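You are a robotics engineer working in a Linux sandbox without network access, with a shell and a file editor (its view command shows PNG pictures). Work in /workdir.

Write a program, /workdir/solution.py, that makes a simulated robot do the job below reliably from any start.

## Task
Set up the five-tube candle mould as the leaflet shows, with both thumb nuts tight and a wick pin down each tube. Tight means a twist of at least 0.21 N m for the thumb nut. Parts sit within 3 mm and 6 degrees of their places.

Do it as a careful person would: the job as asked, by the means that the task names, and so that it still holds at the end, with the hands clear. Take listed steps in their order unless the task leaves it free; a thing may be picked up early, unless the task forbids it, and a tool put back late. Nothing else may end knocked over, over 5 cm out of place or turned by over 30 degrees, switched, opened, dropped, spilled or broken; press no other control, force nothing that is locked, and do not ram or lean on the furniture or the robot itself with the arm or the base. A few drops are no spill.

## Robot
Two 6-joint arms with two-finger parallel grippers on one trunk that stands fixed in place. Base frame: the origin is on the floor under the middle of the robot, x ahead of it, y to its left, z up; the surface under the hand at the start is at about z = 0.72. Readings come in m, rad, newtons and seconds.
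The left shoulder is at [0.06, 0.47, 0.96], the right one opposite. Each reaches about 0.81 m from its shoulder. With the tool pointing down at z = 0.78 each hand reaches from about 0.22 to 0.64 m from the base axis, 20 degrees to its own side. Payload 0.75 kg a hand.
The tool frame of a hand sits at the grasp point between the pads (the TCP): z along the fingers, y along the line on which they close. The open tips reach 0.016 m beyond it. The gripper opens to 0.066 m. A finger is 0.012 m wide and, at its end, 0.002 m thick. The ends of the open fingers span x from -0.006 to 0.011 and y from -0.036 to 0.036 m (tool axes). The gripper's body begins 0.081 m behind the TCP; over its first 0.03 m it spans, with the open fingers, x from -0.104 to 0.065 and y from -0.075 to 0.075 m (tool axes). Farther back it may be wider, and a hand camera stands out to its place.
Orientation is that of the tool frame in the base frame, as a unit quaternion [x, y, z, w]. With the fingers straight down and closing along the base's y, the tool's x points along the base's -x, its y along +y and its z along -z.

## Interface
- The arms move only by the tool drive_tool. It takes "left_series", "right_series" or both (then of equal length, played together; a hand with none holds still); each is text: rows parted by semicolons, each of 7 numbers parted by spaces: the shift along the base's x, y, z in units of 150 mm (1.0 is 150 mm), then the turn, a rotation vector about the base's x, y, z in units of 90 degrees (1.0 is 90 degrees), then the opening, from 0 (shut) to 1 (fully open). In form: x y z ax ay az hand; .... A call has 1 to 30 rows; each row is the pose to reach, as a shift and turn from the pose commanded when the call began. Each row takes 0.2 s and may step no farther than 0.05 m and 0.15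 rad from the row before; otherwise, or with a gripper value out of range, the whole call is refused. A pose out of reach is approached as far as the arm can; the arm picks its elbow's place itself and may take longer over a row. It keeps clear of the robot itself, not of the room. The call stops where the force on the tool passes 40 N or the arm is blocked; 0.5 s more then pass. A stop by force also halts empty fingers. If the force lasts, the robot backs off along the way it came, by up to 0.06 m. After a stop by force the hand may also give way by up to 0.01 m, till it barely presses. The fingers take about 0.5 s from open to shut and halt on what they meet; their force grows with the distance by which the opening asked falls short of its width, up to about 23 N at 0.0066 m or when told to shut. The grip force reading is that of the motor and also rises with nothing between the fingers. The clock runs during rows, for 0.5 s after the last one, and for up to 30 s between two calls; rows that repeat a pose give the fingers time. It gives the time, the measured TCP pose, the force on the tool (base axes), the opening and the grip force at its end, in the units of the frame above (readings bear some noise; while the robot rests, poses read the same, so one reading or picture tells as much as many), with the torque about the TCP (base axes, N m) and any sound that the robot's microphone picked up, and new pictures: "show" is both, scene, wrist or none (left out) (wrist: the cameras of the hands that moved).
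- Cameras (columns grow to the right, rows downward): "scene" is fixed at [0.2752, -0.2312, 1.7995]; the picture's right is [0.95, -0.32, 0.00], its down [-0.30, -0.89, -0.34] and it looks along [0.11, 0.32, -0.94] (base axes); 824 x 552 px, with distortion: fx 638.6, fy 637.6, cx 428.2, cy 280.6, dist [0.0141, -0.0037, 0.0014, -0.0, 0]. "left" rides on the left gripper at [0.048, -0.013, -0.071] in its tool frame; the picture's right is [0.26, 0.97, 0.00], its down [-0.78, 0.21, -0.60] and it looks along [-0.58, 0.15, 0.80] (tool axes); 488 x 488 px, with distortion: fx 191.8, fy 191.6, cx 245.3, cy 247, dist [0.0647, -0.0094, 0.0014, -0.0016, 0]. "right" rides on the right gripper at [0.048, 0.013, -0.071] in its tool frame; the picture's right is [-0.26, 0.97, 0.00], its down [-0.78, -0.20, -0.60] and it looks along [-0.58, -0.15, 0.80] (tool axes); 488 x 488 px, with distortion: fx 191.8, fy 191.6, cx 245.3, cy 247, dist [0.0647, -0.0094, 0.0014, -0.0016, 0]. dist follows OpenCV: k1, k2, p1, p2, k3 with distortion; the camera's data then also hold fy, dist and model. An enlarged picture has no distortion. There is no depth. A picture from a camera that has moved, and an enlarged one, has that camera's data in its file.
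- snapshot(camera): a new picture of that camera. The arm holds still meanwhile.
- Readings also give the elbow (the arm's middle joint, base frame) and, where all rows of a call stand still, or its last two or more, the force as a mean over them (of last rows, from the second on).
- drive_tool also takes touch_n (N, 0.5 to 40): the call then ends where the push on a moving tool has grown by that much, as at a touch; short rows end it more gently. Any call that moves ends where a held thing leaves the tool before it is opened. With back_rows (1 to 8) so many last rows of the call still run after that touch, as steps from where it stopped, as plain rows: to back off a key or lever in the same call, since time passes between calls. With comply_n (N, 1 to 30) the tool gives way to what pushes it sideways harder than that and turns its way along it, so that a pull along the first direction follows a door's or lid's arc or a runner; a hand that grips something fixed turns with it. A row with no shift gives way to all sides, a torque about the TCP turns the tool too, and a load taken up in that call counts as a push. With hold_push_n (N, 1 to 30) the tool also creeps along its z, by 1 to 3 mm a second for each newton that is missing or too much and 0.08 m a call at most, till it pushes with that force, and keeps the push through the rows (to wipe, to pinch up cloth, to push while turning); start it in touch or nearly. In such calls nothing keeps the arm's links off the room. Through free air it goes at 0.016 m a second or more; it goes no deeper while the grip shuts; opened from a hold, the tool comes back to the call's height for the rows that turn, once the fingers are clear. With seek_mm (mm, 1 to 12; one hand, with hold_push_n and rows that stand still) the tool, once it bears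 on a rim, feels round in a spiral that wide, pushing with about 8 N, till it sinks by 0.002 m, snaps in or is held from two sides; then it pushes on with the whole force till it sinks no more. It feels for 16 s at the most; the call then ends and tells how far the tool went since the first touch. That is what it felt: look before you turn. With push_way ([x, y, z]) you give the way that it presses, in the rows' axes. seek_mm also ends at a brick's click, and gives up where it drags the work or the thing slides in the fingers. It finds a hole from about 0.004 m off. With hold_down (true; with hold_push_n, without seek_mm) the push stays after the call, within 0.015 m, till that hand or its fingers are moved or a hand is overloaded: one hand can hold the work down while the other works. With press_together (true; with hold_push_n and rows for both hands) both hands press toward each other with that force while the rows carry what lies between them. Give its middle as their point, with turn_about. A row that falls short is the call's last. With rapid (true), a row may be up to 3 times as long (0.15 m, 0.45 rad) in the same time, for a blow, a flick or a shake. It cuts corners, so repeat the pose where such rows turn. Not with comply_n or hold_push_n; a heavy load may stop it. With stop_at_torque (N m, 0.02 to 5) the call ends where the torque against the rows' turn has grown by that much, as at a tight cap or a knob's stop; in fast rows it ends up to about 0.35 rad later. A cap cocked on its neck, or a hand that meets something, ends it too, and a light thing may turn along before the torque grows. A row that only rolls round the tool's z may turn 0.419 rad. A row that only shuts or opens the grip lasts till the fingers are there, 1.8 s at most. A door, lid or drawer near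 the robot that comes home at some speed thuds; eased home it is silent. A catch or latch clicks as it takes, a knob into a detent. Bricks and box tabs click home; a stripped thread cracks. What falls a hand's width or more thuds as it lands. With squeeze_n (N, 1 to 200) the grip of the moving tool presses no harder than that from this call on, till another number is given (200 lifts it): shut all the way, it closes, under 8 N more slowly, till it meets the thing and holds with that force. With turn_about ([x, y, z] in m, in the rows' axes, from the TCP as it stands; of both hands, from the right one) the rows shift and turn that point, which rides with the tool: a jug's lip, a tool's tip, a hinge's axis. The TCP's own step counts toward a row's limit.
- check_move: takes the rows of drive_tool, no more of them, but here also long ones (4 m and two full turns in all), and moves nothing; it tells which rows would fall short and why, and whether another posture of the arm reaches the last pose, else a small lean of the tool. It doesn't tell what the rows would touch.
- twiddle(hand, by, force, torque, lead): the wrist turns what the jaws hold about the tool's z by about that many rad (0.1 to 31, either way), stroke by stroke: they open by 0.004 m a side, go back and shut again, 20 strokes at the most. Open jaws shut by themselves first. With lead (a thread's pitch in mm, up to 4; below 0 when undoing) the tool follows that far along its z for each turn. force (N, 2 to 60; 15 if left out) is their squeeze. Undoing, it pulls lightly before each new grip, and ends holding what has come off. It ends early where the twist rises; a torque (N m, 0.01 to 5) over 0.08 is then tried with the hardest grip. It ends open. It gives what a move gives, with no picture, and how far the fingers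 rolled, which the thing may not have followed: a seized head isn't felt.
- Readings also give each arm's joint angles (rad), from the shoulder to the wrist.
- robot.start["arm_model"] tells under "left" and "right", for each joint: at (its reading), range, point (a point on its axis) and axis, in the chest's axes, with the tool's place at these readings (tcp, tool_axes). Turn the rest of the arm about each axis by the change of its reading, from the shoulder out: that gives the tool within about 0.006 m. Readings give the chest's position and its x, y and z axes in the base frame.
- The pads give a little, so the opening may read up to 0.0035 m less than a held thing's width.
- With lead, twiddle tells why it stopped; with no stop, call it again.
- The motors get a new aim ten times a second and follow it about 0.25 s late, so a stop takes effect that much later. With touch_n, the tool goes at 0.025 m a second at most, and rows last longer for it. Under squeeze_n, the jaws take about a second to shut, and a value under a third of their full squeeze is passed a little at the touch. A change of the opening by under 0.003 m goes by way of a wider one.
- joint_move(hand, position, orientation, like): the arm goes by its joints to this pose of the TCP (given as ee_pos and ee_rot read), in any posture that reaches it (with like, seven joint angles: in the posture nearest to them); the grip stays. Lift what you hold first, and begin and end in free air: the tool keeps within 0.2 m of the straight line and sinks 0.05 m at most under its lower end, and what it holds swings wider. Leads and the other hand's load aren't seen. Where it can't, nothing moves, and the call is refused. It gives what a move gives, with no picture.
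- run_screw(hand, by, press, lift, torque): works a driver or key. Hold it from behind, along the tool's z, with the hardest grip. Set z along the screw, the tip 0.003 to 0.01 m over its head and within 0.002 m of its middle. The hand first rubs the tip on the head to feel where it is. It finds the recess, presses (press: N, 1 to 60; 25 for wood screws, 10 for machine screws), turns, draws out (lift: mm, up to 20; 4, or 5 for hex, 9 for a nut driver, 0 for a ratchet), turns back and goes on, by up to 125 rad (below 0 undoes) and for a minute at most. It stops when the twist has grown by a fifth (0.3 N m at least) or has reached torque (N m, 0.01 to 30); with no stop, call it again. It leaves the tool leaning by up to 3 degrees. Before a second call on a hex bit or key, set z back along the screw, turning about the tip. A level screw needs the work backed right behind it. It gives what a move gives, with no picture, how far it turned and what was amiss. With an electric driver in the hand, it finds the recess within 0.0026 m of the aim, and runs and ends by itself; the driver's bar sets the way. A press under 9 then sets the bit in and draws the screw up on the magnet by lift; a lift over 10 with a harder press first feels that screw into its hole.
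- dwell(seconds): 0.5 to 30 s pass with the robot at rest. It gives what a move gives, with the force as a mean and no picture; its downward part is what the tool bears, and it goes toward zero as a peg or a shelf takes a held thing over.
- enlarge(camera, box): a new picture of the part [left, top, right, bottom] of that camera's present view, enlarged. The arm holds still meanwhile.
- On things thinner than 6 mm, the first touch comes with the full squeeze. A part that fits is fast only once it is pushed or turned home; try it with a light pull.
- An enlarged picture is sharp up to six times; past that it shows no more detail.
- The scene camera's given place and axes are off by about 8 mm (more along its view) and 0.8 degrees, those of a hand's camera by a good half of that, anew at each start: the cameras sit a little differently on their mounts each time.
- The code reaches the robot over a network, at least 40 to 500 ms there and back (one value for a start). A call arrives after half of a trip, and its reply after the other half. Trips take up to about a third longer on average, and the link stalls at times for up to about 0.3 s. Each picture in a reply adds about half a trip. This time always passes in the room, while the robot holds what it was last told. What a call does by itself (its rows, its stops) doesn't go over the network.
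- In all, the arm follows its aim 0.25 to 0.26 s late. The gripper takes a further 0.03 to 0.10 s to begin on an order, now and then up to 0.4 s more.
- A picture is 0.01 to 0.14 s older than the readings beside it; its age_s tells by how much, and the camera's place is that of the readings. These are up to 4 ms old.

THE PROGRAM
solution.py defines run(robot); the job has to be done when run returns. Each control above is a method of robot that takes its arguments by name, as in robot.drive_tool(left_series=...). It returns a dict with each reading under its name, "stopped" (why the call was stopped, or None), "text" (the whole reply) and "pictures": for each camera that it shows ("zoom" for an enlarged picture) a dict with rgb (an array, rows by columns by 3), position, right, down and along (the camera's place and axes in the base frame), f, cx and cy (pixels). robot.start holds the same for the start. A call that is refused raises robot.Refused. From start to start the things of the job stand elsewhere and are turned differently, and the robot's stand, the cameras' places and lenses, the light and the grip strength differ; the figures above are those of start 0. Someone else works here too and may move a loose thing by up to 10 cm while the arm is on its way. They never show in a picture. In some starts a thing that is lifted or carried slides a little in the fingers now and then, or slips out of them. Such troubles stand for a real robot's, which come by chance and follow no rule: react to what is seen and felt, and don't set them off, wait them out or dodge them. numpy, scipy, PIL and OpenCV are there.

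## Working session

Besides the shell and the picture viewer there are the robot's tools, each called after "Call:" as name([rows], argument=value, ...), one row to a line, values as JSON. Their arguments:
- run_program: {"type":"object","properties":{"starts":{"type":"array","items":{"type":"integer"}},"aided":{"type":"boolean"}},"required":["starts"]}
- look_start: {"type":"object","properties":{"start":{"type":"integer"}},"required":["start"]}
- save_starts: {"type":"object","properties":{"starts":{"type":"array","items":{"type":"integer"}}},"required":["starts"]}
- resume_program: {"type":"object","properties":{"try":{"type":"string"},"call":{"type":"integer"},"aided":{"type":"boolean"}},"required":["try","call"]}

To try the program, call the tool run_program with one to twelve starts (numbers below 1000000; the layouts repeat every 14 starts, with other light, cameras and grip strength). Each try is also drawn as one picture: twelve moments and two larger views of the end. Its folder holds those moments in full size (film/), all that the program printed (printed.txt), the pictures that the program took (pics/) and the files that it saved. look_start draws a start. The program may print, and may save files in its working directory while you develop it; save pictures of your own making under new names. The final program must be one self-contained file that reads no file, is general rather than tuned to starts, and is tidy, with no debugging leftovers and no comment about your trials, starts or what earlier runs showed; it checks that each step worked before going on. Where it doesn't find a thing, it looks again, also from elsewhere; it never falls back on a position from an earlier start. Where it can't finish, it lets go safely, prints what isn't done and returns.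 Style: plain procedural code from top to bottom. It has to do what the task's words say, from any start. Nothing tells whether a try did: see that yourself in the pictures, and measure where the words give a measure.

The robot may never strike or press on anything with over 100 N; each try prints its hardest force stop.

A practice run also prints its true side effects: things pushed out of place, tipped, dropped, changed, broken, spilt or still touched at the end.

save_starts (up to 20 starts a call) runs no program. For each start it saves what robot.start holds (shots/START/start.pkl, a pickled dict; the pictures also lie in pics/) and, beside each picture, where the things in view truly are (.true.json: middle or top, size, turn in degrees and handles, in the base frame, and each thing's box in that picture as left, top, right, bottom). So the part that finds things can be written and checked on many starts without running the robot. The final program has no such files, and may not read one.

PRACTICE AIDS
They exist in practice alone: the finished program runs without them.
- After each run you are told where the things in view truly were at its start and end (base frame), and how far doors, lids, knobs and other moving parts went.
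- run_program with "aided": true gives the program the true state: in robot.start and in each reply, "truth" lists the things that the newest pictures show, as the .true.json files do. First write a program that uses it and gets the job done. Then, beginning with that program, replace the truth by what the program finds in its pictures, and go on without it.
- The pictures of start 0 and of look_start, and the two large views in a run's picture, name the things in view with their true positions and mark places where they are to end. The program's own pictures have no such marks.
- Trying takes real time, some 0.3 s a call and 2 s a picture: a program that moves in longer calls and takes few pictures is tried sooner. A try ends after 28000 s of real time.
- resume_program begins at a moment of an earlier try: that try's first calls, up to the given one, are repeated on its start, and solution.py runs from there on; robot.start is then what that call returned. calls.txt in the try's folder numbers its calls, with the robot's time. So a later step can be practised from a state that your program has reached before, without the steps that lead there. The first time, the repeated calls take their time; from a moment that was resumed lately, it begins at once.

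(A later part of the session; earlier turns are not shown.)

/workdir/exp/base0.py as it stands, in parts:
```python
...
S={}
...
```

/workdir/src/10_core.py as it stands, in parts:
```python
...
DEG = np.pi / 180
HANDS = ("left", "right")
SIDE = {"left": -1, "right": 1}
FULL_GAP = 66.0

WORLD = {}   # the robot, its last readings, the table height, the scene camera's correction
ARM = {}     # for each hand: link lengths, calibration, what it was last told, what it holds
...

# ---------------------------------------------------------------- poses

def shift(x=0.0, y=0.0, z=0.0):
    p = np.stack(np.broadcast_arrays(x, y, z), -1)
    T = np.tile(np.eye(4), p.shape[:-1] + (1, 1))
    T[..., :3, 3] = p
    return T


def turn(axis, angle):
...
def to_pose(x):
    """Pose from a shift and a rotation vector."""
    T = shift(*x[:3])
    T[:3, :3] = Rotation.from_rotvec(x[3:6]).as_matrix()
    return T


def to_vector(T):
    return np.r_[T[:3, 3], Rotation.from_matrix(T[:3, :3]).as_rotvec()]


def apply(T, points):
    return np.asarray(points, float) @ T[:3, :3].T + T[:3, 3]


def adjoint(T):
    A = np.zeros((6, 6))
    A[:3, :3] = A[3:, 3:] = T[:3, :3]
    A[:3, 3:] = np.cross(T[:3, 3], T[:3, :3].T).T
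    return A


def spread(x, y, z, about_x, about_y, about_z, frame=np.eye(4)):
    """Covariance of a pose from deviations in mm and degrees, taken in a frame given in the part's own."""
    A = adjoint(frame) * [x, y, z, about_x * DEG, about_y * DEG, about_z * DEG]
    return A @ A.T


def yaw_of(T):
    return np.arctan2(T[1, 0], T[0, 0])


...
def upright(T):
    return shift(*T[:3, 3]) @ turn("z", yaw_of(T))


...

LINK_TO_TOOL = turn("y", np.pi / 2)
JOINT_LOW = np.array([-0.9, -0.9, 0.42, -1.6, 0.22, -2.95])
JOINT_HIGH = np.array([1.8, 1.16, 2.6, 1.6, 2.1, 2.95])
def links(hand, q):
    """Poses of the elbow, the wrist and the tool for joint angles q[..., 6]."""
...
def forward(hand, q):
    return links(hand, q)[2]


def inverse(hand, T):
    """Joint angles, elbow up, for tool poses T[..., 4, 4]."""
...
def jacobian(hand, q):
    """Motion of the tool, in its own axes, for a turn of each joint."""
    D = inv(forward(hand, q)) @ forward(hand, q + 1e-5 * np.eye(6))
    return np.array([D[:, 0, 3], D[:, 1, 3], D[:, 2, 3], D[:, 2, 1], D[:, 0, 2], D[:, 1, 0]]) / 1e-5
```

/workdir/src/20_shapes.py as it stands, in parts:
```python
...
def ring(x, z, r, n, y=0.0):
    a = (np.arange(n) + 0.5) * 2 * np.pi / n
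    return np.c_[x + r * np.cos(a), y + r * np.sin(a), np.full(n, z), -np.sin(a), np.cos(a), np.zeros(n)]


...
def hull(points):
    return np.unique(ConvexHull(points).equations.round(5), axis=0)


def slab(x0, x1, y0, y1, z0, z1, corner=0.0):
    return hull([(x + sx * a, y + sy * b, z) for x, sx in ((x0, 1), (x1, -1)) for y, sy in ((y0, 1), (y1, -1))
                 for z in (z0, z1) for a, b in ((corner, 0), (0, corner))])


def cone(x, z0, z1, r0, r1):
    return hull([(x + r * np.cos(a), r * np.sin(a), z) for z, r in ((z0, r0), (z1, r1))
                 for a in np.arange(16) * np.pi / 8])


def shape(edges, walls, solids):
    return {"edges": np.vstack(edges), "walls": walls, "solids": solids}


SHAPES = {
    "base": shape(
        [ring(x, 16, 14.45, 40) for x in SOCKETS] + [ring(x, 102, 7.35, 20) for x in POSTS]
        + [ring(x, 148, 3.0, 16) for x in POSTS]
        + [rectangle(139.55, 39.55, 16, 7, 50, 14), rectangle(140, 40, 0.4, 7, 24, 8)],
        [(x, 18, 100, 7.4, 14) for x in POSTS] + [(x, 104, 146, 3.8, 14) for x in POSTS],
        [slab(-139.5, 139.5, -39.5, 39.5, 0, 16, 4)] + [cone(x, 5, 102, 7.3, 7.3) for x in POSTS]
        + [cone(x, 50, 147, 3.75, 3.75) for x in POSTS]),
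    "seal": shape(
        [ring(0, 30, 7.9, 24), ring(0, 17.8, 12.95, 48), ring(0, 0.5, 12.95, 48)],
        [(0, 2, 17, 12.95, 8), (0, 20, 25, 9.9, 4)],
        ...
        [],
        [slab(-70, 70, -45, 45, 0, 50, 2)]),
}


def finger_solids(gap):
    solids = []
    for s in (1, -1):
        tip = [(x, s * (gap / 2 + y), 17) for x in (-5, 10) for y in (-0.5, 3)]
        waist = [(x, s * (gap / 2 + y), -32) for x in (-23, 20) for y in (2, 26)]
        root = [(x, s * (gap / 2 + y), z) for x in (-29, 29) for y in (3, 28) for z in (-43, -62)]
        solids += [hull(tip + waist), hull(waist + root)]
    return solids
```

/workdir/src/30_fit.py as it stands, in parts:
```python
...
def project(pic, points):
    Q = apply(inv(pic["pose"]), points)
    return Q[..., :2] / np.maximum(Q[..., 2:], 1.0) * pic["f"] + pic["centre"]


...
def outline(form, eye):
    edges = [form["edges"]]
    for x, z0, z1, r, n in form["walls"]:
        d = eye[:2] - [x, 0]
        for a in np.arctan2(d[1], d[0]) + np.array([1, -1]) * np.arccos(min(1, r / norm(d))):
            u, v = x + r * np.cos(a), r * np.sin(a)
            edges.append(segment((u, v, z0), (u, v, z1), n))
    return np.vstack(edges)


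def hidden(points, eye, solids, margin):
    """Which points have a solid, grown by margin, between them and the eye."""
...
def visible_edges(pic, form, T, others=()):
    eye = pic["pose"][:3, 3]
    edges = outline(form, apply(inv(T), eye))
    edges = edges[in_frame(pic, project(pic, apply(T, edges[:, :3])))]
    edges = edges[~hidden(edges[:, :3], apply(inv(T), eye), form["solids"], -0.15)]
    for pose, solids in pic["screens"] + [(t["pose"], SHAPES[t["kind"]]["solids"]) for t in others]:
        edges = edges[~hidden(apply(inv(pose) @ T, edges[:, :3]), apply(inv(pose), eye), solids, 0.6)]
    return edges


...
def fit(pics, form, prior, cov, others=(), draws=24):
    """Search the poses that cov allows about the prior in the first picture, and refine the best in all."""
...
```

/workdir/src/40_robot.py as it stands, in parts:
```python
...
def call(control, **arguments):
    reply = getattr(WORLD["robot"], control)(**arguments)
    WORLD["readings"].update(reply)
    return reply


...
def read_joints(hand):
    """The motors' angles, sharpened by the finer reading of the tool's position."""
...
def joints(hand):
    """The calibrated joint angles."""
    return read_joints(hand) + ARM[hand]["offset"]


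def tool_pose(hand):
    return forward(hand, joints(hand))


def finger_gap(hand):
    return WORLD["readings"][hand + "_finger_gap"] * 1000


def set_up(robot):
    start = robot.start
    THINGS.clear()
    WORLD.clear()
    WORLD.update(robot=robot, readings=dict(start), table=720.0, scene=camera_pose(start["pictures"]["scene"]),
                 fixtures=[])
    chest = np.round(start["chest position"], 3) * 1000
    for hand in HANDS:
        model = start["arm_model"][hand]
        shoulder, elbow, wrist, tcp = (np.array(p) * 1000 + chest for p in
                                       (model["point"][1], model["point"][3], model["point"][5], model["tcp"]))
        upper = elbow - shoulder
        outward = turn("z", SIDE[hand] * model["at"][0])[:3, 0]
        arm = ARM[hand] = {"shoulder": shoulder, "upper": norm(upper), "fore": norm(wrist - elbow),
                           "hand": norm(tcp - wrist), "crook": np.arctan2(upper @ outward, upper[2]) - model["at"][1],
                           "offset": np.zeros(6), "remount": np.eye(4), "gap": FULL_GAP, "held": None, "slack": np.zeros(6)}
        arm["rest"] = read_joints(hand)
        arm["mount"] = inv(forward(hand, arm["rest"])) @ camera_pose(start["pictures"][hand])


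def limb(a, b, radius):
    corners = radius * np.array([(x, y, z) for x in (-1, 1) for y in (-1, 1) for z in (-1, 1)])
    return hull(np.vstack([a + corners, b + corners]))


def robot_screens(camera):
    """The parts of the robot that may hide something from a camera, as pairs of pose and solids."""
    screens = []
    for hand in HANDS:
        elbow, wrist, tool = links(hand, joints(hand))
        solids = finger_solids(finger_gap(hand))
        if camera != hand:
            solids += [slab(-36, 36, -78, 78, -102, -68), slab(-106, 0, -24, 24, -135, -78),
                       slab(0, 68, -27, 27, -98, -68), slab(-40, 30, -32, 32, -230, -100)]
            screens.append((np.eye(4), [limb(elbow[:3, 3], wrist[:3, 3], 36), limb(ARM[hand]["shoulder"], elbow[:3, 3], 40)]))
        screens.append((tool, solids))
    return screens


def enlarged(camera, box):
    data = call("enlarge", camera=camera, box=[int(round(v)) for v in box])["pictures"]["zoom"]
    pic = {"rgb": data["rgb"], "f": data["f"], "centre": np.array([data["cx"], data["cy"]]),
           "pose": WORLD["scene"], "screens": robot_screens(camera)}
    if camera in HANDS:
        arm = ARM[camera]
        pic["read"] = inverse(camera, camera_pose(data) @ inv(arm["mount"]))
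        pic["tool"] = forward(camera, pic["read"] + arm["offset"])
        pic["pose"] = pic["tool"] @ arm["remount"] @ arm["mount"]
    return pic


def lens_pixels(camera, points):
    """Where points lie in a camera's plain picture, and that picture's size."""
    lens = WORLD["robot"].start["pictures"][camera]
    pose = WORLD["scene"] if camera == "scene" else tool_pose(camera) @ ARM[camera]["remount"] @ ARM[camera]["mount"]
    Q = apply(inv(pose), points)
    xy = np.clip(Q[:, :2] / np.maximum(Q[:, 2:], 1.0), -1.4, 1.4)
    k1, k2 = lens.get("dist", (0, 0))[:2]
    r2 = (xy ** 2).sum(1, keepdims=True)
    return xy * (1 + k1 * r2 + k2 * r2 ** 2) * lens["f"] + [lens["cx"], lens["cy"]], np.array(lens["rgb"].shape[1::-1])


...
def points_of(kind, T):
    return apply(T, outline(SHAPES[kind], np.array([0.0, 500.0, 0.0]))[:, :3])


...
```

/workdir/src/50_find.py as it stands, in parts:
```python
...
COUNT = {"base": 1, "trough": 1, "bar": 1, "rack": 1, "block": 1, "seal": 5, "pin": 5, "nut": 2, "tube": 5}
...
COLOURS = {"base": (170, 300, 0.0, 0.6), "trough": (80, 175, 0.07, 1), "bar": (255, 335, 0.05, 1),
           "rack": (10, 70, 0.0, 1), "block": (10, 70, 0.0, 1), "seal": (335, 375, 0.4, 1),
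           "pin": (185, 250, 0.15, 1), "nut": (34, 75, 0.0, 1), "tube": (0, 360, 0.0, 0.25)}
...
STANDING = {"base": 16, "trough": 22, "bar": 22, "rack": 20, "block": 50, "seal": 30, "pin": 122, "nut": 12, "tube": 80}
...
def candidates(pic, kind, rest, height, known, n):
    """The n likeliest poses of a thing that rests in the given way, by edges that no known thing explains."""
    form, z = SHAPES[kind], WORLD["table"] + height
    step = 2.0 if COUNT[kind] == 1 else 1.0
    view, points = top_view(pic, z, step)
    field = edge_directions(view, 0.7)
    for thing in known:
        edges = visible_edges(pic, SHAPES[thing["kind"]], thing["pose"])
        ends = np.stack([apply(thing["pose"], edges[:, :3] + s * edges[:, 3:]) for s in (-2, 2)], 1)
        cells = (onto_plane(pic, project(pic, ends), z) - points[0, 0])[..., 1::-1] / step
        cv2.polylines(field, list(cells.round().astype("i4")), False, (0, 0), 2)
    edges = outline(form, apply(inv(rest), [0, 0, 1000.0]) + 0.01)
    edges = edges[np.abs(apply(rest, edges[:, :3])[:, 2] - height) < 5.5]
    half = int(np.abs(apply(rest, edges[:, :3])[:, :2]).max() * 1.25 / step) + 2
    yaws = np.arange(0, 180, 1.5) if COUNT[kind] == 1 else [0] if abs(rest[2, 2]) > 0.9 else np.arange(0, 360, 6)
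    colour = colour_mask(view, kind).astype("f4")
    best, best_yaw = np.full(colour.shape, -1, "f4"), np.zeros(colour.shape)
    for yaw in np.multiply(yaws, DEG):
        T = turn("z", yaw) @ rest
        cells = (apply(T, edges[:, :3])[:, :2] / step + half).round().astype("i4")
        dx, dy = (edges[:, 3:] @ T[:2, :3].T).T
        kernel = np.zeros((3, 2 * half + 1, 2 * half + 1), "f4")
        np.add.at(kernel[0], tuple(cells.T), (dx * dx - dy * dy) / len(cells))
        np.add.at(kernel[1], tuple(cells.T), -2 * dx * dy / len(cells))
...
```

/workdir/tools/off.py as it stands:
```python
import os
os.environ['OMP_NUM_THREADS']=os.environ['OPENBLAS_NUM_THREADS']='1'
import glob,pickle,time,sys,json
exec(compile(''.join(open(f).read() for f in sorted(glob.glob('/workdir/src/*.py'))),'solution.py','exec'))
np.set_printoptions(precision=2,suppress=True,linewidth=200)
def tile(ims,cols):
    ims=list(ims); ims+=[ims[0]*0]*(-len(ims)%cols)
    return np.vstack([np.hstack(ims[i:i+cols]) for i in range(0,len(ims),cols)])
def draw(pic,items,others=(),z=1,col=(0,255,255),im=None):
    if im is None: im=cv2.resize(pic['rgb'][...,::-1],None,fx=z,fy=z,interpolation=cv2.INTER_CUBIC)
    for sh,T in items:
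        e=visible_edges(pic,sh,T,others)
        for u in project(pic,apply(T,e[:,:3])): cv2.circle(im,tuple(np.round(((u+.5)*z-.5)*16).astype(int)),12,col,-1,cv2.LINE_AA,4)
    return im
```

```bash
cd /workdir && python3 - <<'E'
s=open('src/50_find.py').read()
s=s.replace('step = 2.0 if COUNT[kind] == 1 else 1.0','step = 2.5 if COUNT[kind] == 1 else 1.0')
s=s.replace('''    yaws = np.arange(0, 180, 1.5) if COUNT[kind] == 1 else [0] if abs(rest[2, 2]) > 0.9 else np.arange(0, 360, 6)
''','''    if COUNT[kind] == 1:
        yaws = np.arange(90) * (4 if kind in ("rack", "block") else 2)
    else:
        yaws = [0] if abs(rest[2, 2]) > 0.9 else np.arange(60) * 6
''')
open('src/50_find.py','w').write(s)
E
cat > /tmp/a.py <<'E'
exec(open('tools/off.py').read())
cv2.setNumThreads(1)
M=pickle.load(open('v/mos.pkl','rb')); WORLD['table']=720.; ims=[]
for s in (14,18,19,22,27):
    pic,tr=M[s]; known=[]; print('==',s)
    for kind,n in COUNT.items():
        t=time.time(); R=[]; C=candidates(pic,kind,np.eye(4),STANDING[kind],known,n+2); t1=time.time()
        for v,T in C:
            cov=spread(3,3,12,1,1,1.5) if kind=='base' else spread(2,2,2.5,.2,.2,1.5 if n==1 else 10 if kind=='nut' else .01)
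            r=fit([pic],SHAPES[kind],T,cov,known,draws=8); R.append((v,r))
        R.sort(key=lambda r:-r[0]-r[1]['score'])
        if kind in('pin','tube'):
            for v,r in R[n-1:n+2]:
                u=project(pic,apply(r['pose'],[0,0,70])).astype(int); im=draw(pic,[(SHAPES[kind],r['pose'])],known)
                ims.append(np.vstack([cv2.resize(cv2.getRectSubPix(i,(100,70),tuple(map(float,u))),None,fx=2,fy=2) for i in (np.ascontiguousarray(pic['rgb'][...,::-1]),im)]))
        known+=[dict(kind=kind,pose=r['pose']) for v,r in R[:n]]
        if kind=='base':
            B=known[0]['pose']; U=upright(B); U[2,3]=720; pic['pose']=U@inv(B)@pic['pose']; known[0]['pose']=U
        f=lambda R:' '.join('%d/%d'%(v*100,r['score']*100) for v,r in R)
        print(kind,f(R[max(0,n-2):n]),'|',f(R[n:n+2]),'%.1f %.1f'%(t1-t,time.time()-t1),end=';  ')
    print()
cv2.imwrite('v/a.jpg',tile(ims,9))
E
time python3 /tmp/a.py
```

```text
== 14
base 64/74 | 53/42 52/42 1.5 0.2;  trough 84/75 | 80/50 78/48 2.0 0.1;  bar 60/78 | 50/63 49/62 1.3 0.1;  rack 86/83 | 58/60 55/60 1.5 0.1;  block 72/79 | 55/51 52/27 1.5 0.1;  seal 76/66 76/63 | 27/29 31/21 0.3 0.1;  pin 58/71 54/71 | 60/52 50/35 0.2 0.2;  nut 83/75 82/75 | 44/41 29/37 0.2 0.1;  tube 78/67 74/70 | 64/52 63/42 0.2 0.3;  
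== 18
base 70/70 | 55/39 54/39 1.5 0.2;  trough 86/74 | 78/48 78/35 1.8 0.1;  bar 61/83 | 52/67 49/66 1.3 0.1;  rack 86/85 | 58/62 55/60 1.5 0.1;  block 70/79 | 58/49 51/44 1.5 0.1;  seal 81/66 78/68 | 28/16 27/0 0.3 0.1;  pin 66/69 58/71 | 32/46 32/19 0.2 0.2;  nut 82/74 81/72 | 49/50 27/36 0.2 0.1;  tube 74/69 74/68 | 79/56 43/43 0.2 0.3;  
== 19
base 66/66 | 53/38 51/38 1.5 0.2;  trough 87/69 | 80/44 78/41 2.0 0.1;  bar 65/77 | 50/62 50/61 1.3 0.1;  rack 91/83 | 59/59 56/60 1.6 0.1;  block 69/77 | 52/41 44/25 1.5 0.1;  seal 79/64 77/60 | 33/24 31/16 0.3 0.1;  pin 63/64 63/62 | 68/35 67/31 0.2 0.2;  nut 86/74 86/73 | 49/49 47/34 0.2 0.1;  tube 79/65 80/63 | 77/52 75/41 0.2 0.3;  
== 22
base 64/73 | 52/38 50/38 1.5 0.2;  trough 87/70 | 78/46 78/30 2.0 0.1;  bar 59/80 | 49/65 47/65 1.3 0.1;  rack 84/83 | 54/58 54/56 1.5 0.1;  block 71/74 | 37/24 33/12 1.4 0.1;  seal 79/64 77/60 | 37/16 32/18 0.3 0.1;  pin 81/55 80/52 | 69/35 50/33 0.2 0.2;  nut 86/70 85/65 | 39/37 20/36 0.2 0.1;  tube 81/66 65/63 | 55/42 56/38 0.2 0.2;  
== 27
base 63/77 | 49/41 49/40 1.4 0.2;  trough 87/76 | 78/47 77/46 1.9 0.1;  bar 62/83 | 52/66 52/66 1.2 0.1;  rack 88/84 | 57/62 57/60 1.5 0.1;  block 71/75 | 55/46 46/38 1.4 0.1;  seal 82/67 81/63 | 35/26 34/22 0.2 0.1;  pin 67/70 62/63 | 45/26 47/13 0.2 0.2;  nut 82/73 81/72 | 35/41 29/36 0.2 0.1;  tube 79/70 72/71 | 74/52 71/50 0.2 0.2;  
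real	0m49.951s
user	0m49.056s
sys	0m0.851s
```

View /workdir/v/a.jpg

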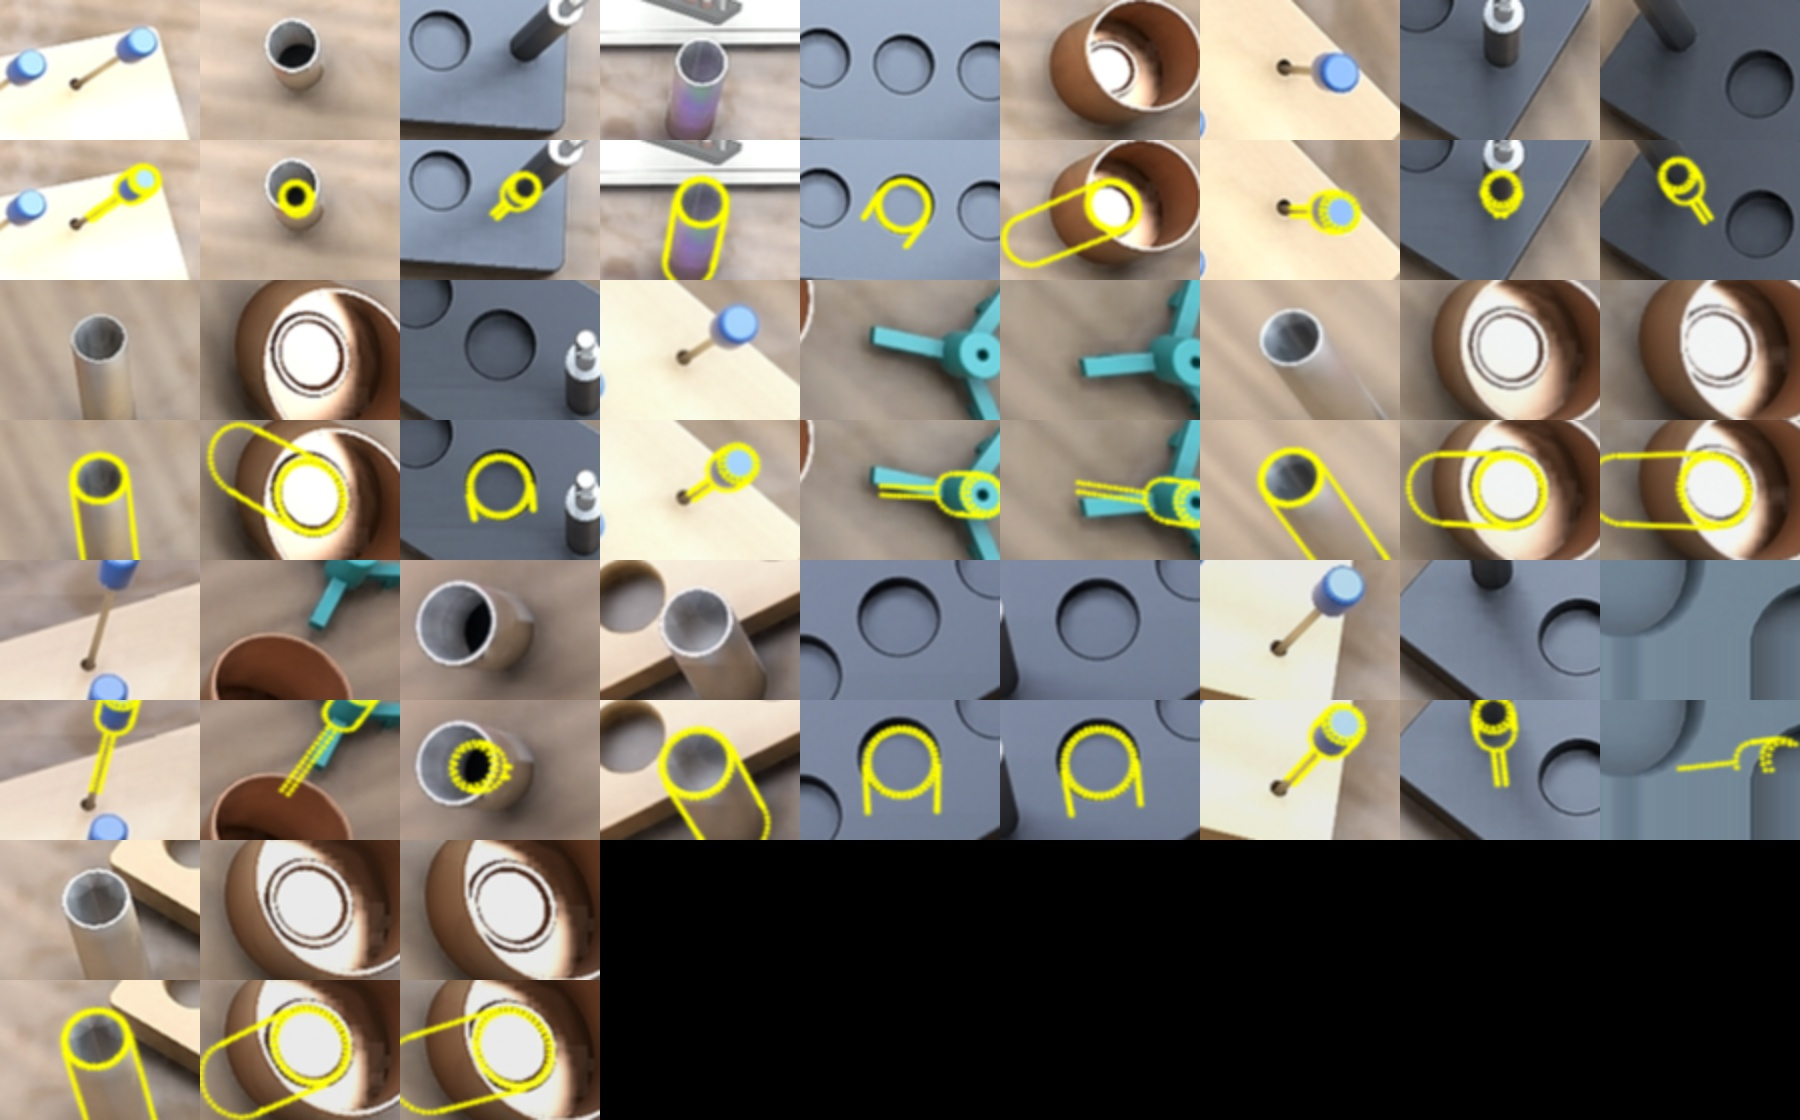

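```bash
cd /workdir && cat > /tmp/a.py <<'E'
exec(open('tools/off.py').read())
import types
cv2.setNumThreads(1)
M=pickle.load(open('v/mos.pkl','rb')); WORLD['table']=720.
COUNT['cup']=4; COLOURS['cup']=(0,40,0,1)
for s in (24,27):
  pic=M[s][0]
  T=candidates(pic,'base',np.eye(4),16,[],1)[0][1]; B=fit([pic],SHAPES['base'],T,spread(5,5,12,1,1,1.5))['pose']; U=upright(B); U[2,3]=720; pic['pose']=U@inv(B)@pic['pose']
  mk=lambda r,h:shape([ring(0,h,r,48),ring(0,h,r-1.5,48),ring(0,.5,r,48)],[(0,2,h-2,r,12)],[cone(0,0,h,r,r)])
  SHAPES['cup']=mk(29,38); C=candidates(pic,'cup',np.eye(4),38,[],6); print([round(c[0],2) for c in C])
  R=[(np.mean([fit([pic],mk(r,h),T,spread(3,3,1,.1,.1,.01),draws=4)['score'] for v,T in C[:4]]).round(2),r,h) for r in (28,29,30,31,32) for h in (34,36,38,40,42,44)]
  print(sorted(R)[-4:])
A=[];
for run in sorted(glob.glob('runs/005*')):
    D=pickle.load(open(run+'/log.pkl','rb')); set_up(types.SimpleNamespace(start=D['start'])); D=D['log']
    for a,l in zip(D,D[1:]):
        if l['tag'] and l['tag'].startswith('lag'):
            h='left' if 'left_series' in l['args'] else 'right'
            WORLD['readings']=l['last']; q=read_joints(h); T=shift(*l['cmd'][h][0]*1000); T[:3,:3]=l['cmd'][h][1]; qc=inverse(h,T)
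            T=shift(*a['cmd'][h][0]*1000); T[:3,:3]=a['cmd'][h][1]; qa=inverse(h,T)
            R=forward(h,q)[:3,:3]; tau=jacobian(h,q).T@np.r_[R.T@l['last'][h+'_contact_force']/1000,R.T@l['last'][h+'_moment']]
            A.append((qc-q,tau,np.sign(qc-qa),q,np.full(6,int(run[-2:])+.5*(h=='left'))))
A=np.array(A); pickle.dump(A,open('v/tau.pkl','wb'))
def grav(h,q):
    e,w,t=links(h,np.vstack([q,q+1e-4*np.eye(6)])); a=e[:,2,3]; b=w[:,2,3]-a
    U=9.81e-3*(.56*a+.75*(a+.55*b)+.75*(t@[-20,0,-110,1])[:,2]); return (U[1:]-U[0])/1e-4
G=np.array([grav('left' if a[4,0]%1 else 'right',a[3]) for a in A])
for j in range(6):
    X=np.c_[np.ones(len(A)),A[:,1,j],G[:,j]]; y=A[:,0,j]*1000; x=np.linalg.lstsq(X,y,rcond=1e-6)[0]; print(j,'lag on 1,tau,g',x,(X@x-y).std().round(2),end='  ')
    X=np.c_[np.ones(len(A)),G[:,j],A[:,2,j],A[:,2,j]*abs(G[:,j])]; x=np.linalg.lstsq(X,A[:,1,j],rcond=1e-6)[0]; print('tau on 1,g,s,s|g|',x,(X@x-A[:,1,j]).std().round(2))
for k in np.unique(A[:,4,0])[:10]:
    m=A[:,4,0]==k; print(k,np.array([np.linalg.lstsq(np.c_[np.ones(m.sum()),G[m,j],A[m,2,j]],A[m,0,j]*1000,rcond=1e-6)[0][2] for j in range(6)]))
E
time python3 /tmp/a.py
```

```text
[np.float32(0.77), np.float32(0.7), np.float32(0.66), np.float32(0.58), np.float32(0.4), np.float32(0.4)]
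[(np.float64(0.49), 28, 34), (np.float64(0.49), 28, 40), (np.float64(0.51), 28, 38), (np.float64(0.53), 28, 36)]
[np.float32(0.72), np.float32(0.68), np.float32(0.67), np.float32(0.65), np.float32(0.56), np.float32(0.55)]
[(np.float64(0.51), 28, 40), (np.float64(0.52), 28, 38), (np.float64(0.55), 28, 36), (np.float64(0.57), 28, 34)]
0 lag on 1,tau,g [ 0.56 -3.81  0.  ] 4.78  tau on 1,g,s,s|g| [ 0.04  0.   -0.25  0.  ] 0.51
1 lag on 1,tau,g [-1.02 -4.33  2.43] 12.42  tau on 1,g,s,s|g| [ 0.56  0.04 -0.45 -0.02] 1.25
2 lag on 1,tau,g [-7.83 -3.07  0.77] 5.47  tau on 1,g,s,s|g| [ 3.03  0.89 -1.33 -0.2 ] 1.23
3 lag on 1,tau,g [-0.05 -4.01 11.87] 3.74  tau on 1,g,s,s|g| [-0.01 -0.19 -0.07  0.02] 0.23
4 lag on 1,tau,g [ 0.47  0.23 11.25] 4.18  tau on 1,g,s,s|g| [-0.18 -0.36  0.08 -0.34] 1.68
5 lag on 1,tau,g [  0.68 -53.12  40.79] 3.92  tau on 1,g,s,s|g| [-0.    0.25 -0.09  0.09] 0.04
14.0 [ 4.77 14.86  7.4   2.81  1.85  4.7 ]
14.5 [ 4.19 13.27  6.56  2.87  1.61  5.  ]
15.0 [ 5.77 11.59  8.44  2.56  2.44  5.04]
15.5 [ 4.01 11.83  6.58  3.08  0.73  5.2 ]
16.0 [ 5.78 15.11  8.23  2.1   2.89  4.75]
16.5 [ 5.08 10.94  8.95  2.19  2.08  4.81]
18.0 [ 4.81 15.37  9.04  4.88  2.88  4.3 ]
18.5 [ 5.22 12.07  6.37  2.26  1.63  6.74]
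19.0 [ 4.44 12.66  8.99  2.16  1.18  6.41]
19.5 [ 4.62 13.91  6.52  2.63  1.1   6.88]
real	0m9.026s
user	0m8.587s
sys	0m0.342s
```

```bash
cd /workdir && python3 - <<'E'
s=open('src/20_shapes.py').read()
s=s.replace('''        [slab(-70, 70, -45, 45, 0, 50, 2)]),
}''','''        [slab(-70, 70, -45, 45, 0, 50, 2)]),
    "cup": shape(
        [ring(0, 35, 27.7, 48), ring(0, 35, 26.2, 48), ring(0, 0.5, 27.7, 48)],
        [(0, 2, 33, 27.7, 12)],
        [cone(0, 0, 35, 27.7, 27.7)]),
}''')
s=s.replace('''def shape(edges, walls, solids):
    return {"edges": np.vstack(edges), "walls": walls, "solids": solids}
''','''def shape(edges, walls, solids):
    return {"edges": np.vstack(edges), "walls": [(x, 0, *rest) for x, *rest in walls], "solids": solids}


def merged(parts):
    """One shape from pairs of an upright part's kind and pose."""
    form = {"edges": np.zeros((0, 6)), "walls": [], "solids": []}
    for kind, T in parts:
        edges, (dx, dy, dz) = SHAPES[kind]["edges"], T[:3, 3]
        form["edges"] = np.vstack([form["edges"], np.c_[apply(T, edges[:, :3]), edges[:, 3:] @ T[:3, :3].T]])
        form["walls"] += [(x + dx, y + dy, z0 + dz, z1 + dz, r, n) for x, y, z0, z1, r, n in SHAPES[kind]["walls"]]
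        form["solids"] += [planes @ inv(T) for planes in SHAPES[kind]["solids"]]
    return form
''')
s=s[:s.index('def finger_solids')]+'''def box_corners(x0, x1, y, z0, z1):
    return [(x, s * y, z) for x in (x0, x1) for s in (1, -1) for z in (z0, z1)]


def hand_pieces(gap):
    """Corners of the convex pieces of a hand in its tool frame: four of the fingers, then the body."""
    pieces = []
    for s in (1, -1):
        tip = [(x, s * (gap / 2 + y), 16) for x in (-4, 9) for y in (0, 2.5)]
        waist = [(x, s * (gap / 2 + y), -32) for x in (-22, 20) for y in (2, 25)]
        root = [(x, s * (gap / 2 + y), z) for x in (-28, 28) for y in (3, 27) for z in (-45, -62)]
        pieces += [tip + waist, waist + root]
    return pieces + [box_corners(-23, 23, 75, -100, -70), box_corners(-36, 36, 75, -106, -96),
                     box_corners(44, 66, 26, -112, -70), box_corners(-104, -55, 23, -130, -81),
                     box_corners(-55, 44, 32, -200, -100)]


'''
open('src/20_shapes.py','w').write(s)
s=open('src/30_fit.py').read()
s=s.replace('''    for x, z0, z1, r, n in form["walls"]:
        d = eye[:2] - [x, 0]''','''    for x, y, z0, z1, r, n in form["walls"]:
        d = eye[:2] - [x, y]''').replace("u, v = x + r * np.cos(a), r * np.sin(a)","u, v = x + r * np.cos(a), y + r * np.sin(a)")
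s=s.replace('''    for pose, solids in pic["screens"] + [(t["pose"], SHAPES[t["kind"]]["solids"]) for t in others]:
        edges = edges[~hidden(apply(inv(pose) @ T, edges[:, :3]), apply(inv(pose), eye), solids, 0.6)]''','''    for pose, solids, margin in pic["screens"] + [(t["pose"], SHAPES[t["kind"]]["solids"], 0.6) for t in others]:
        edges = edges[~hidden(apply(inv(pose) @ T, edges[:, :3]), apply(inv(pose), eye), solids, margin)]''')
open('src/30_fit.py','w').write(s)
s=open('src/40_robot.py').read()
a,b=s.index('def robot_screens'),s.index('def enlarged')
s=s[:a]+'''def robot_screens(camera):
    """The parts of the robot that may hide something from a camera, as pose, solids and margin."""
    screens = []
    for hand in HANDS:
        elbow, wrist, tool = links(hand, joints(hand))
        solids = [hull(piece) for piece in hand_pieces(finger_gap(hand))]
        if camera == hand:
            screens.append((tool, solids[:4], 1.2))
        else:
            limbs = [limb(elbow[:3, 3], wrist[:3, 3], 32), limb(ARM[hand]["shoulder"], elbow[:3, 3], 36)]
            screens += [(tool, solids, 4), (np.eye(4), limbs, 4)]
    return screens


'''+s[b:]
s=s.replace('''        arm["rest"] = read_joints(hand)
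        arm["mount"] = inv(forward(hand, arm["rest"]))''','''        arm["aim"] = read_joints(hand)
        arm["mount"] = inv(forward(hand, arm["aim"]))''').replace(''',
                 fixtures=[])''',')')
open('src/40_robot.py','w').write(s)
E
cat > src/45_move.py <<'E'
# ---------------------------------------------------------------- moving
# The joints sag under the arm's weight and stick within a band about their command. Each arm keeps
# "aim", the motor angles it should now have, and "slack", the side of that band each joint is on.

def droop(hand, q):
    """How far each joint's command must lead against gravity, and half the width of its friction band."""
    elbow, wrist, tool = links(hand, np.vstack([q, q + 1e-4 * np.eye(6)]))
    energy = 9.81e-3 * (0.9 * elbow[:, 2, 3] + 0.41 * wrist[:, 2, 3] + 0.75 * (tool @ [-20, 0, -110, 1])[:, 2])
    load = (energy[1:] - energy[0]) / 1e-4
    return (np.array([0, 2.5 * load[1] - 2, -10.5, 12 * load[3], 11 * load[4], 0]) / 1000,
            np.array([5, 4.3 + 1.33 * abs(load[1]), 7, 2.5, 1.7, 5]) * 0.9 / 1000)


def aimed_pose(hand):
    return forward(hand, ARM[hand]["aim"] + ARM[hand]["offset"])


def take_bearings(hand):
    """Reckon the next move from where the arm is read to be."""
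    ARM[hand]["aim"] = read_joints(hand)


def drive(hand, path, **options):
    """Run through a series of joint angles. Gives why the robot stopped short, or None."""
    arm = ARM[hand]
    commands = []
    for q in np.vstack([arm["aim"], path - arm["offset"]]):
        arm["slack"] = np.clip(arm["slack"] + (q - arm["aim"]) / 0.0005, -1, 1)
        arm["aim"] = q
        lead, band = droop(hand, q)
        commands.append(forward(hand, q + lead + arm["slack"] * band))
    for first in range(0, len(path), 30):
        origin, rows = commands[first], []
        for T in commands[first + 1:first + 31]:
            row = np.r_[(T - origin)[:3, 3] / 150, to_vector(T @ inv(origin))[3:] / (np.pi / 2), arm["gap"] / FULL_GAP]
            rows.append(" ".join("%.6f" % v for v in row))
        stopped = call("drive_tool", **{hand + "_series": "; ".join(rows)}, **options)["stopped"]
        if stopped:
            take_bearings(hand)
            return stopped
    return None


def eased(rows):
    """Fractions of a way that would take so many rows at full pace, with a gentle start and end."""
    n = int(np.ceil(rows + 1e-6))
    steps = np.r_[0.4, np.ones(n - 1), 0.5, 0.15] if n > 1 else np.ones(1)
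    return np.cumsum(steps) / steps.sum()


def slide(hand, goal, pace, **options):
    """Move the tool in a straight line, pace mm a row."""
    start = aimed_pose(hand)
    way = to_vector(inv(start) @ goal)
    poses = [start @ to_pose(way * s) for s in eased(max(norm(way[:3]) / pace, norm(way[3:]) / 0.08))]
    return drive(hand, inverse(hand, np.array(poses)), **options)


def go(hand, goal, pace=25, within=None, point=(0, 0, 0)):
    """A straight move through free air, repeated till a point of the tool is within so many mm of its goal."""
    for _ in range(6):
        take_bearings(hand)
        stopped = slide(hand, goal, pace)
        if stopped:
            raise Trouble("the %s arm was stopped: %s" % (hand, stopped))
        if within is None or norm((apply(tool_pose(hand), point) - apply(goal, point)) * [1, 1, 0.4]) < within:
            return


def grip(hand, gap, **options):
    """Set the fingers' opening, and give the opening that they reach."""
    arm = ARM[hand]
    arm["gap"] = min(gap, FULL_GAP)
    drive(hand, np.tile(arm["aim"] + arm["offset"], (2, 1)), **options)
    return finger_gap(hand)


def lowest(poses, gap, load=()):
    """Height over the table of the lowest point of a hand and its load, for each tool pose."""
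    points = np.vstack(hand_pieces(gap) + [np.reshape(load, (-1, 3))])
    return (poses[..., 2, :3] @ points.T).min(-1) + poses[..., 2, 3] - WORLD["table"]


def raised(poses, gap, load=()):
    """The tool poses, lifted as far as needed to pass over everything on the table."""
    return shift(z=np.maximum(CLEAR_HEIGHT - lowest(poses, gap, load), 0)) @ poses


def load_points(hand):
    held = ARM[hand]["held"]
    return points_of(held["kind"], held["in_hand"]) if held else ()


def rise(hand):
    now = tool_pose(hand)
    goal = raised(now, ARM[hand]["gap"], load_points(hand))
    if goal[2, 3] > now[2, 3] + 6:
        go(hand, goal)


def travel(hand, goal):
    """Rise clear, and swing to the goal or to the clear pose straight above it."""
    rise(hand)
    take_bearings(hand)
    gap, load = ARM[hand]["gap"], load_points(hand)
    start, end = joints(hand), inverse(hand, raised(goal, gap, load))
    path = inverse(hand, raised(forward(hand, np.linspace(start, end, 60)), gap, load))
    path = np.vstack([start, np.clip(path, JOINT_LOW + ARM[hand]["offset"], JOINT_HIGH + ARM[hand]["offset"])])
    poses = forward(hand, path)
    steps = np.array([to_vector(D) for D in inv(poses[:-1]) @ poses[1:]])
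    rows = np.r_[0, np.cumsum(np.maximum(norm(steps[:, :3], axis=1) / 28, norm(steps[:, 3:], axis=1) / 0.1))]
    at = eased(rows[-1]) * rows[-1]
    stopped = drive(hand, np.array([np.interp(at, rows, angles) for angles in path.T]).T)
    if stopped:
        raise Trouble("the %s arm was stopped: %s" % (hand, stopped))
    ARM[hand]["parked"] = False


def park(hand):
    """Fold the arm in beside the trunk, out of the scene camera's view of the table."""
    if not ARM[hand]["parked"]:
        travel(hand, shift(60, -200 * SIDE[hand], 1000) @ turn("z", SIDE[hand] * np.pi / 2) @ DOWN)
        ARM[hand]["parked"] = True


E
cat > src/60_calibrate.py <<'E'
# ---------------------------------------------------------------- calibrating on the mould base
# The unknowns are the base's place and turn, and for each arm six joint offsets and the camera's seat.

ARM_SPREAD = np.r_[np.array([1.2, 0.5, 0.8, 3, 0.8, 3]) * DEG, 5, 5, 5, np.full(3, 0.35 * DEG)]


def calibration_views(hand, base, n):
    """Joint angles, well above the table, from which the hand's camera sees the base in the most varied ways."""
    q = np.random.default_rng(0).uniform(JOINT_LOW + 0.1, JOINT_HIGH - 0.1, (150000, 6))
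    tool = forward(hand, q)
    seen = (inv(tool @ ARM[hand]["mount"]) @ base @ [0, 0, 30, 1])[:, :3]
    height = lowest(tool, FULL_GAP)
    usable = ((height > CLEAR_HEIGHT + 25) & (height < 300) & (tool[:, 0, 3] > 210) & (tool[:, 0, 3] < 580)
              & (np.abs(tool[:, 1, 3]) < 480) & (tool[:, 2, 2] < -0.72)
              & (np.abs(seen[:, 0]) < 0.4 * seen[:, 2]) & (np.abs(seen[:, 1] + 0.35 * seen[:, 2]) < 0.22 * seen[:, 2]))
    chosen = np.flatnonzero(usable)[:400]
    gains = []
    for i in chosen:
        J = adjoint(inv(base) @ tool[i]) @ np.c_[jacobian(hand, q[i]), np.eye(6)] * ARM_SPREAD
        J = np.c_[J, np.eye(6)[:, [0, 1, 2, 5]] * [10, 10, 10, 0.02]] * np.array([1, 1, 1, 150, 150, 150])[:, None]
        gains.append(J.T @ J * (800 / norm(seen[i])) ** 2)
    known, views = np.eye(16), []
    for _ in range(min(n, len(gains))):
        best = np.linalg.slogdet(known + gains)[1].argmax()
        known = known + gains[best]
        gains[best] = gains[best] * 0
        views.append(q[chosen[best]])
    return sorted(views, key=lambda view: view[5])


def solve_calibration(sightings, base):
    """Set the arms' calibration from (hand, picture, fit) triples, and give the base's pose."""
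    scale = np.r_[15, 15, 8, 2 * DEG, ARM_SPREAD, ARM_SPREAD]
    terms = []
    for hand, pic, found in sightings:
        in_camera = inv(pic["pose"]) @ found["pose"]
        cov = inv(found["info"] + 1e-6 * np.eye(6)) + spread(0.25, 0.25, 0.25, 0.06, 0.06, 0.06, inv(in_camera))
        terms.append((hand, pic["read"], in_camera, inv(np.linalg.cholesky(cov))))

    def adopt(x):
        x = x * scale
        for hand, part in zip(HANDS, (x[4:16], x[16:])):
            ARM[hand].update(offset=part[:6], remount=to_pose(part[6:]))
        return base @ shift(*x[:3]) @ turn("z", x[3])

    def misfit(x):
        pose, rows = adopt(x), [x]
        for hand, read, in_camera, weight in terms:
            miss = weight @ to_vector(inv(hand_camera(hand, read) @ in_camera) @ pose)
            rows.append(miss / (1 + miss @ miss / 40) ** 0.25)
        return np.concatenate(rows)

    return adopt(least_squares(misfit, np.zeros(len(scale)), method="lm", ftol=1e-4).x)


E
python3 - <<'E'
s=open('/workdir/src/40_robot.py').read()
s=s.replace('''        pic["tool"] = forward(camera, pic["read"] + arm["offset"])
        pic["pose"] = pic["tool"] @ arm["remount"] @ arm["mount"]''','''        pic["tool"] = forward(camera, pic["read"] + arm["offset"])
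        pic["pose"] = hand_camera(camera, pic["read"])''')
s=s.replace('''tool_pose(camera) @ ARM[camera]["remount"] @ ARM[camera]["mount"]''','hand_camera(camera, read_joints(camera))')
s=s.replace('''def finger_gap(hand):''','''def hand_camera(hand, read):
    arm = ARM[hand]
    return forward(hand, read + arm["offset"]) @ arm["mount"] @ arm["remount"]


def finger_gap(hand):''')
s=s.replace('''"gap": FULL_GAP, "held": None, "slack": np.zeros(6)}''','''"slack": np.zeros(6),
                           "gap": FULL_GAP, "held": None, "parked": False}''')
open('/workdir/src/40_robot.py','w').write(s)
s=open('/workdir/src/10_core.py').read()
s=s.replace('FULL_GAP = 66.0\n','FULL_GAP = 66.0\nCLEAR_HEIGHT = 175.0\n')
s=s.replace('''# ---------------------------------------------------------------- poses
''','''class Trouble(Exception):
    """A step did not work."""


# ---------------------------------------------------------------- poses
''')
s=s.replace('LINK_TO_TOOL = ','DOWN = turn("y", np.pi)\nLINK_TO_TOOL = ')
open('/workdir/src/10_core.py','w').write(s)
E
cat > tools/t_cal.py <<'E'
exec(open('tools/off.py').read())
import types
cv2.setNumThreads(1)
M=pickle.load(open('v/mos.pkl','rb')); ims=[]
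def pic_of(l,h):
    WORLD['readings']=dict(l['last']); WORLD['robot'].enlarge=lambda **k:l['reply']; return enlarged(h,[0,0,1,1])
for run in sorted(glob.glob('runs/004*')+glob.glob('runs/005*'))[int(sys.argv[1]):int(sys.argv[2])]:
    D=pickle.load(open(run+'/log.pkl','rb')); set_up(types.SimpleNamespace(start=D['start'])); s=int(run.split('start')[1])
    pic,tr=M[s]; tb=[t for t in tr if t['name']=='mould base'][0]
    T=candidates(pic,'base',np.eye(4),16,[],1)[0][1]; base=T; S=[]; t0=time.time(); sc=[]
    for h in HANDS:
        for i,l in enumerate([l for l in D['log'] if l['tag']=='w'+h][::3 if '004' in run else 1]):
            p=pic_of(l,h); k=1 if i<2 else .6
            r=fit([p],SHAPES['base'],base,spread(*k*np.array([10,10,10,3,3,3]),frame=inv(base)@p['pose']),draws=60); sc.append(r['score'])
            if r['score']>.4: S.append((h,p,r)); base=solve_calibration(S,T)
    print(s,np.array(sc).min().round(2),'base err',base[:3,3]-np.array(tb['centre'])*1000+[0,0,74],round((yaw_of(base)/DEG-tb['yaw']+90)%180-90,1),'t %.0f'%(time.time()-t0))
    for h in HANDS:
        E=[]
        for l in [l for l in D['log'] if l['tag']=='w'+h]:
            p=pic_of(l,h); r=fit([p],SHAPES['base'],base,spread(2,2,1,.2,.2,.5),draws=4); E.append(to_vector(inv(base)@r['pose'])*[1,1,1,57,57,57])
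        print('  ',h,ARM[h]['offset']/DEG,to_vector(ARM[h]['remount'])*[1,1,1,57,57,57],'rms',np.sqrt((np.array(E)**2).mean(0)))
        for l in [l for l in D['log'] if l['tag']=='tips' and l['args']['camera']==h][1:2]:
            p=pic_of(l,h); im=p['rgb'][...,::-1].copy()
            for P in hand_pieces(finger_gap(h))[:4]:
                cv2.polylines(im,[cv2.convexHull(project(p,apply(p['tool'],P)).round().astype('i4'))],True,(0,255,255),1)
            ims.append(im[100:400])
if ims: cv2.imwrite('v/a.jpg',tile(ims[:12],4))
E
time python3 tools/t_cal.py 0 14
```

```text
3 0.52 base err [-0.13 -2.84  0.  ] -0.5 t 11
   left [-0.67 -0.11 -0.13  2.84 -0.23  2.36] [-1.37  0.77 -8.13 -0.19  0.24  0.14] rms [0.32 0.27 0.4  0.07 0.05 0.06]
   right [-1.08 -0.12  0.64  1.41  0.6  -0.14] [ 2.37  1.    0.41 -0.02  0.12  0.08] rms [0.62 0.4  0.36 0.1  0.03 0.09]
6 0.49 base err [-1.53  1.3  -1.75] 0.5 t 8
   left [ 1.42  0.57 -0.49 -4.09  0.8   0.03] [-1.39  3.47  2.03  0.07 -0.01 -0.  ] rms [0.31 0.32 0.41 0.08 0.1  0.04]
   right [ 1.06  0.48 -0.31 -2.24 -0.1   3.16] [-0.85 -2.56 -0.55  0.12 -0.04  0.03] rms [0.35 0.4  0.37 0.08 0.07 0.06]
9 0.57 base err [-1.56 -1.55 -1.7 ] -0.0 t 8
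   left [ 0.76  0.23 -0.07 -1.34 -0.36 -1.24] [-0.61 -4.2  -1.16 -0.24 -0.04 -0.01] rms [0.65 0.54 0.58 0.1  0.06 0.08]
   right [ 0.64  0.2   0.45 -2.61  0.36 -1.52] [-3.14  0.89 -9.58 -0.27 -0.08 -0.07] rms [0.32 0.5  0.44 0.12 0.06 0.08]
14 0.54 base err [ 8.   -2.59  0.83] -0.4 t 8
   left [ 2.36  0.49 -0.64 -5.07 -2.76  2.3 ] [ 1.46 -5.55  5.08  0.13 -0.03 -0.07] rms [0.2  0.17 0.22 0.05 0.04 0.03]
   right [-0.75  0.21 -0.73  1.02  0.06 -2.93] [ 2.31  0.12 -1.89 -0.01  0.18  0.07] rms [0.64 0.46 0.34 0.11 0.07 0.08]
15 0.51 base err [ 0.55 -2.39  0.15] -0.6 t 7
   left [-1.23 -0.   -0.21  3.73  0.04  2.43] [ 1.29  0.51 -6.19 -0.05 -0.14 -0.15] rms [0.28 0.33 0.35 0.06 0.05 0.05]
   right [-0.    0.36 -0.51 -1.12  1.12  1.37] [ 0.45  1.41  2.12 -0.24  0.17  0.15] rms [0.24 0.28 0.3  0.08 0.06 0.05]
16 0.64 base err [ 0.64 -2.62 -0.22] -0.5 t 8
   left [-0.77 -0.21  0.16  2.84 -0.47 -3.32] [-1.26  1.15  1.4   0.38  0.15  0.18] rms [0.15 0.16 0.55 0.05 0.06 0.07]
   right [-0.85 -0.21  0.47  1.37  0.46 -1.79] [-2.72  2.39  3.25  0.26  0.17  0.11] rms [0.2  0.3  0.19 0.05 0.02 0.06]
18 0.62 base err [-0.1   3.13 -0.29] -0.0 t 8
   left [ 1.   -0.01  0.3  -3.13 -0.09  2.43] [ 0.81 -4.    4.1  -0.32 -0.4  -0.34] rms [0.2  0.3  0.31 0.07 0.03 0.06]
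   right [-0.32 -0.01 -0.1   1.66 -0.29 -0.53] [-0.7  -1.44  4.24  0.3   0.19  0.13] rms [0.18 0.27 0.41 0.03 0.03 0.06]
19 0.55 base err [ 3.05  2.95 -0.18] 0.1 t 7
   left [-0.46 -0.07  0.07 -0.07  0.23 -0.33] [ 1.24 -2.67 -5.25 -0.13 -0.31 -0.23] rms [0.25 0.31 0.57 0.12 0.03 0.11]
   right [-1.54 -0.22  0.18  4.67 -1.13 -0.66] [ 2.42 -4.02  4.23 -0.26  0.07  0.03] rms [0.4  0.34 0.32 0.04 0.03 0.1 ]
21 0.6 base err [ 4.37 -6.    2.09] -0.8 t 7
   left [ 0.12  0.13 -0.5   1.72 -2.42  0.48] [ 0.5  -4.58  3.05 -0.33  0.46  0.33] rms [0.23 0.37 0.5  0.04 0.04 0.07]
   right [ 0.32  0.33 -0.19 -3.64  0.52  1.74] [-0.04  2.43 -1.1  -0.63  0.42  0.34] rms [0.15 0.09 0.18 0.05 0.07 0.06]
22 0.63 base err [-1.32  0.64 -1.16] 0.7 t 8
   left [ 0.01  0.33 -0.21 -0.24  0.52 -3.43] [-0.78  3.23  9.07 -0.05 -0.21 -0.09] rms [0.2  0.25 0.21 0.03 0.06 0.07]
   right [ 1.32  0.41 -0.45 -3.01 -0.24  1.33] [ 2.52 -3.96 -2.55  0.05  0.11  0.09] rms [0.39 0.28 0.29 0.06 0.09 0.09]
24 0.5 base err [ 3.72 -2.67  0.07] -0.5 t 8
   left [-1.18 -0.1  -0.03  3.27 -0.66  0.23] [ 1.82 -2.72 11.97  0.03  0.2   0.14] rms [0.21 0.25 0.25 0.05 0.1  0.08]
   right [-0.01 -0.1   0.16 -0.16 -1.04  0.38] [-0.89  0.4   7.38  0.22  0.13  0.11] rms [0.15 0.36 0.41 0.07 0.06 0.08]
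25 0.59 base err [ 0.52 -4.17 -2.86] -0.3 t 8
   left [ 0.39  0.64 -0.59  0.24 -0.63  5.01] [ 2.55  3.19 -1.84 -0.32  0.48  0.26] rms [0.29 0.13 0.26 0.02 0.04 0.04]
   right [ 0.58  0.35  0.12 -2.9   0.35  1.51] [ 1.14  5.35 -3.99 -0.1   0.41  0.32] rms [0.19 0.17 0.23 0.07 0.06 0.07]
26 0.45 base err [ 6.42 -5.63 -2.01] -1.0 t 9
   left [-0.23  0.06 -0.19  1.2  -1.51 -3.32] [-6.08 -1.14 11.49  0.43  0.01  0.1 ] rms [0.34 0.31 0.54 0.26 0.17 0.22]
   right [ 0.72  0.42 -0.04 -3.5  -0.99 -2.29] [ 0.97 -2.65 -3.27  0.33 -0.25 -0.23] rms [0.19 0.3  0.37 0.08 0.08 0.06]
27 0.64 base err [-3.85 -2.89 -0.34] -0.2 t 7
   left [ 1.37  0.42 -0.56 -2.38  0.61 -4.09] [ 1.07 -1.9   7.2  -0.19  0.12  0.15] rms [0.26 0.31 0.32 0.07 0.1  0.03]
   right [-0.05  0.11  0.11 -1.63  2.2   0.34] [ 2.57 -0.86 -4.79  0.46  0.05  0.03] rms [0.18 0.16 0.17 0.04 0.04 0.04]
real	2m23.233s
user	2m22.168s
sys	0m0.689s
```

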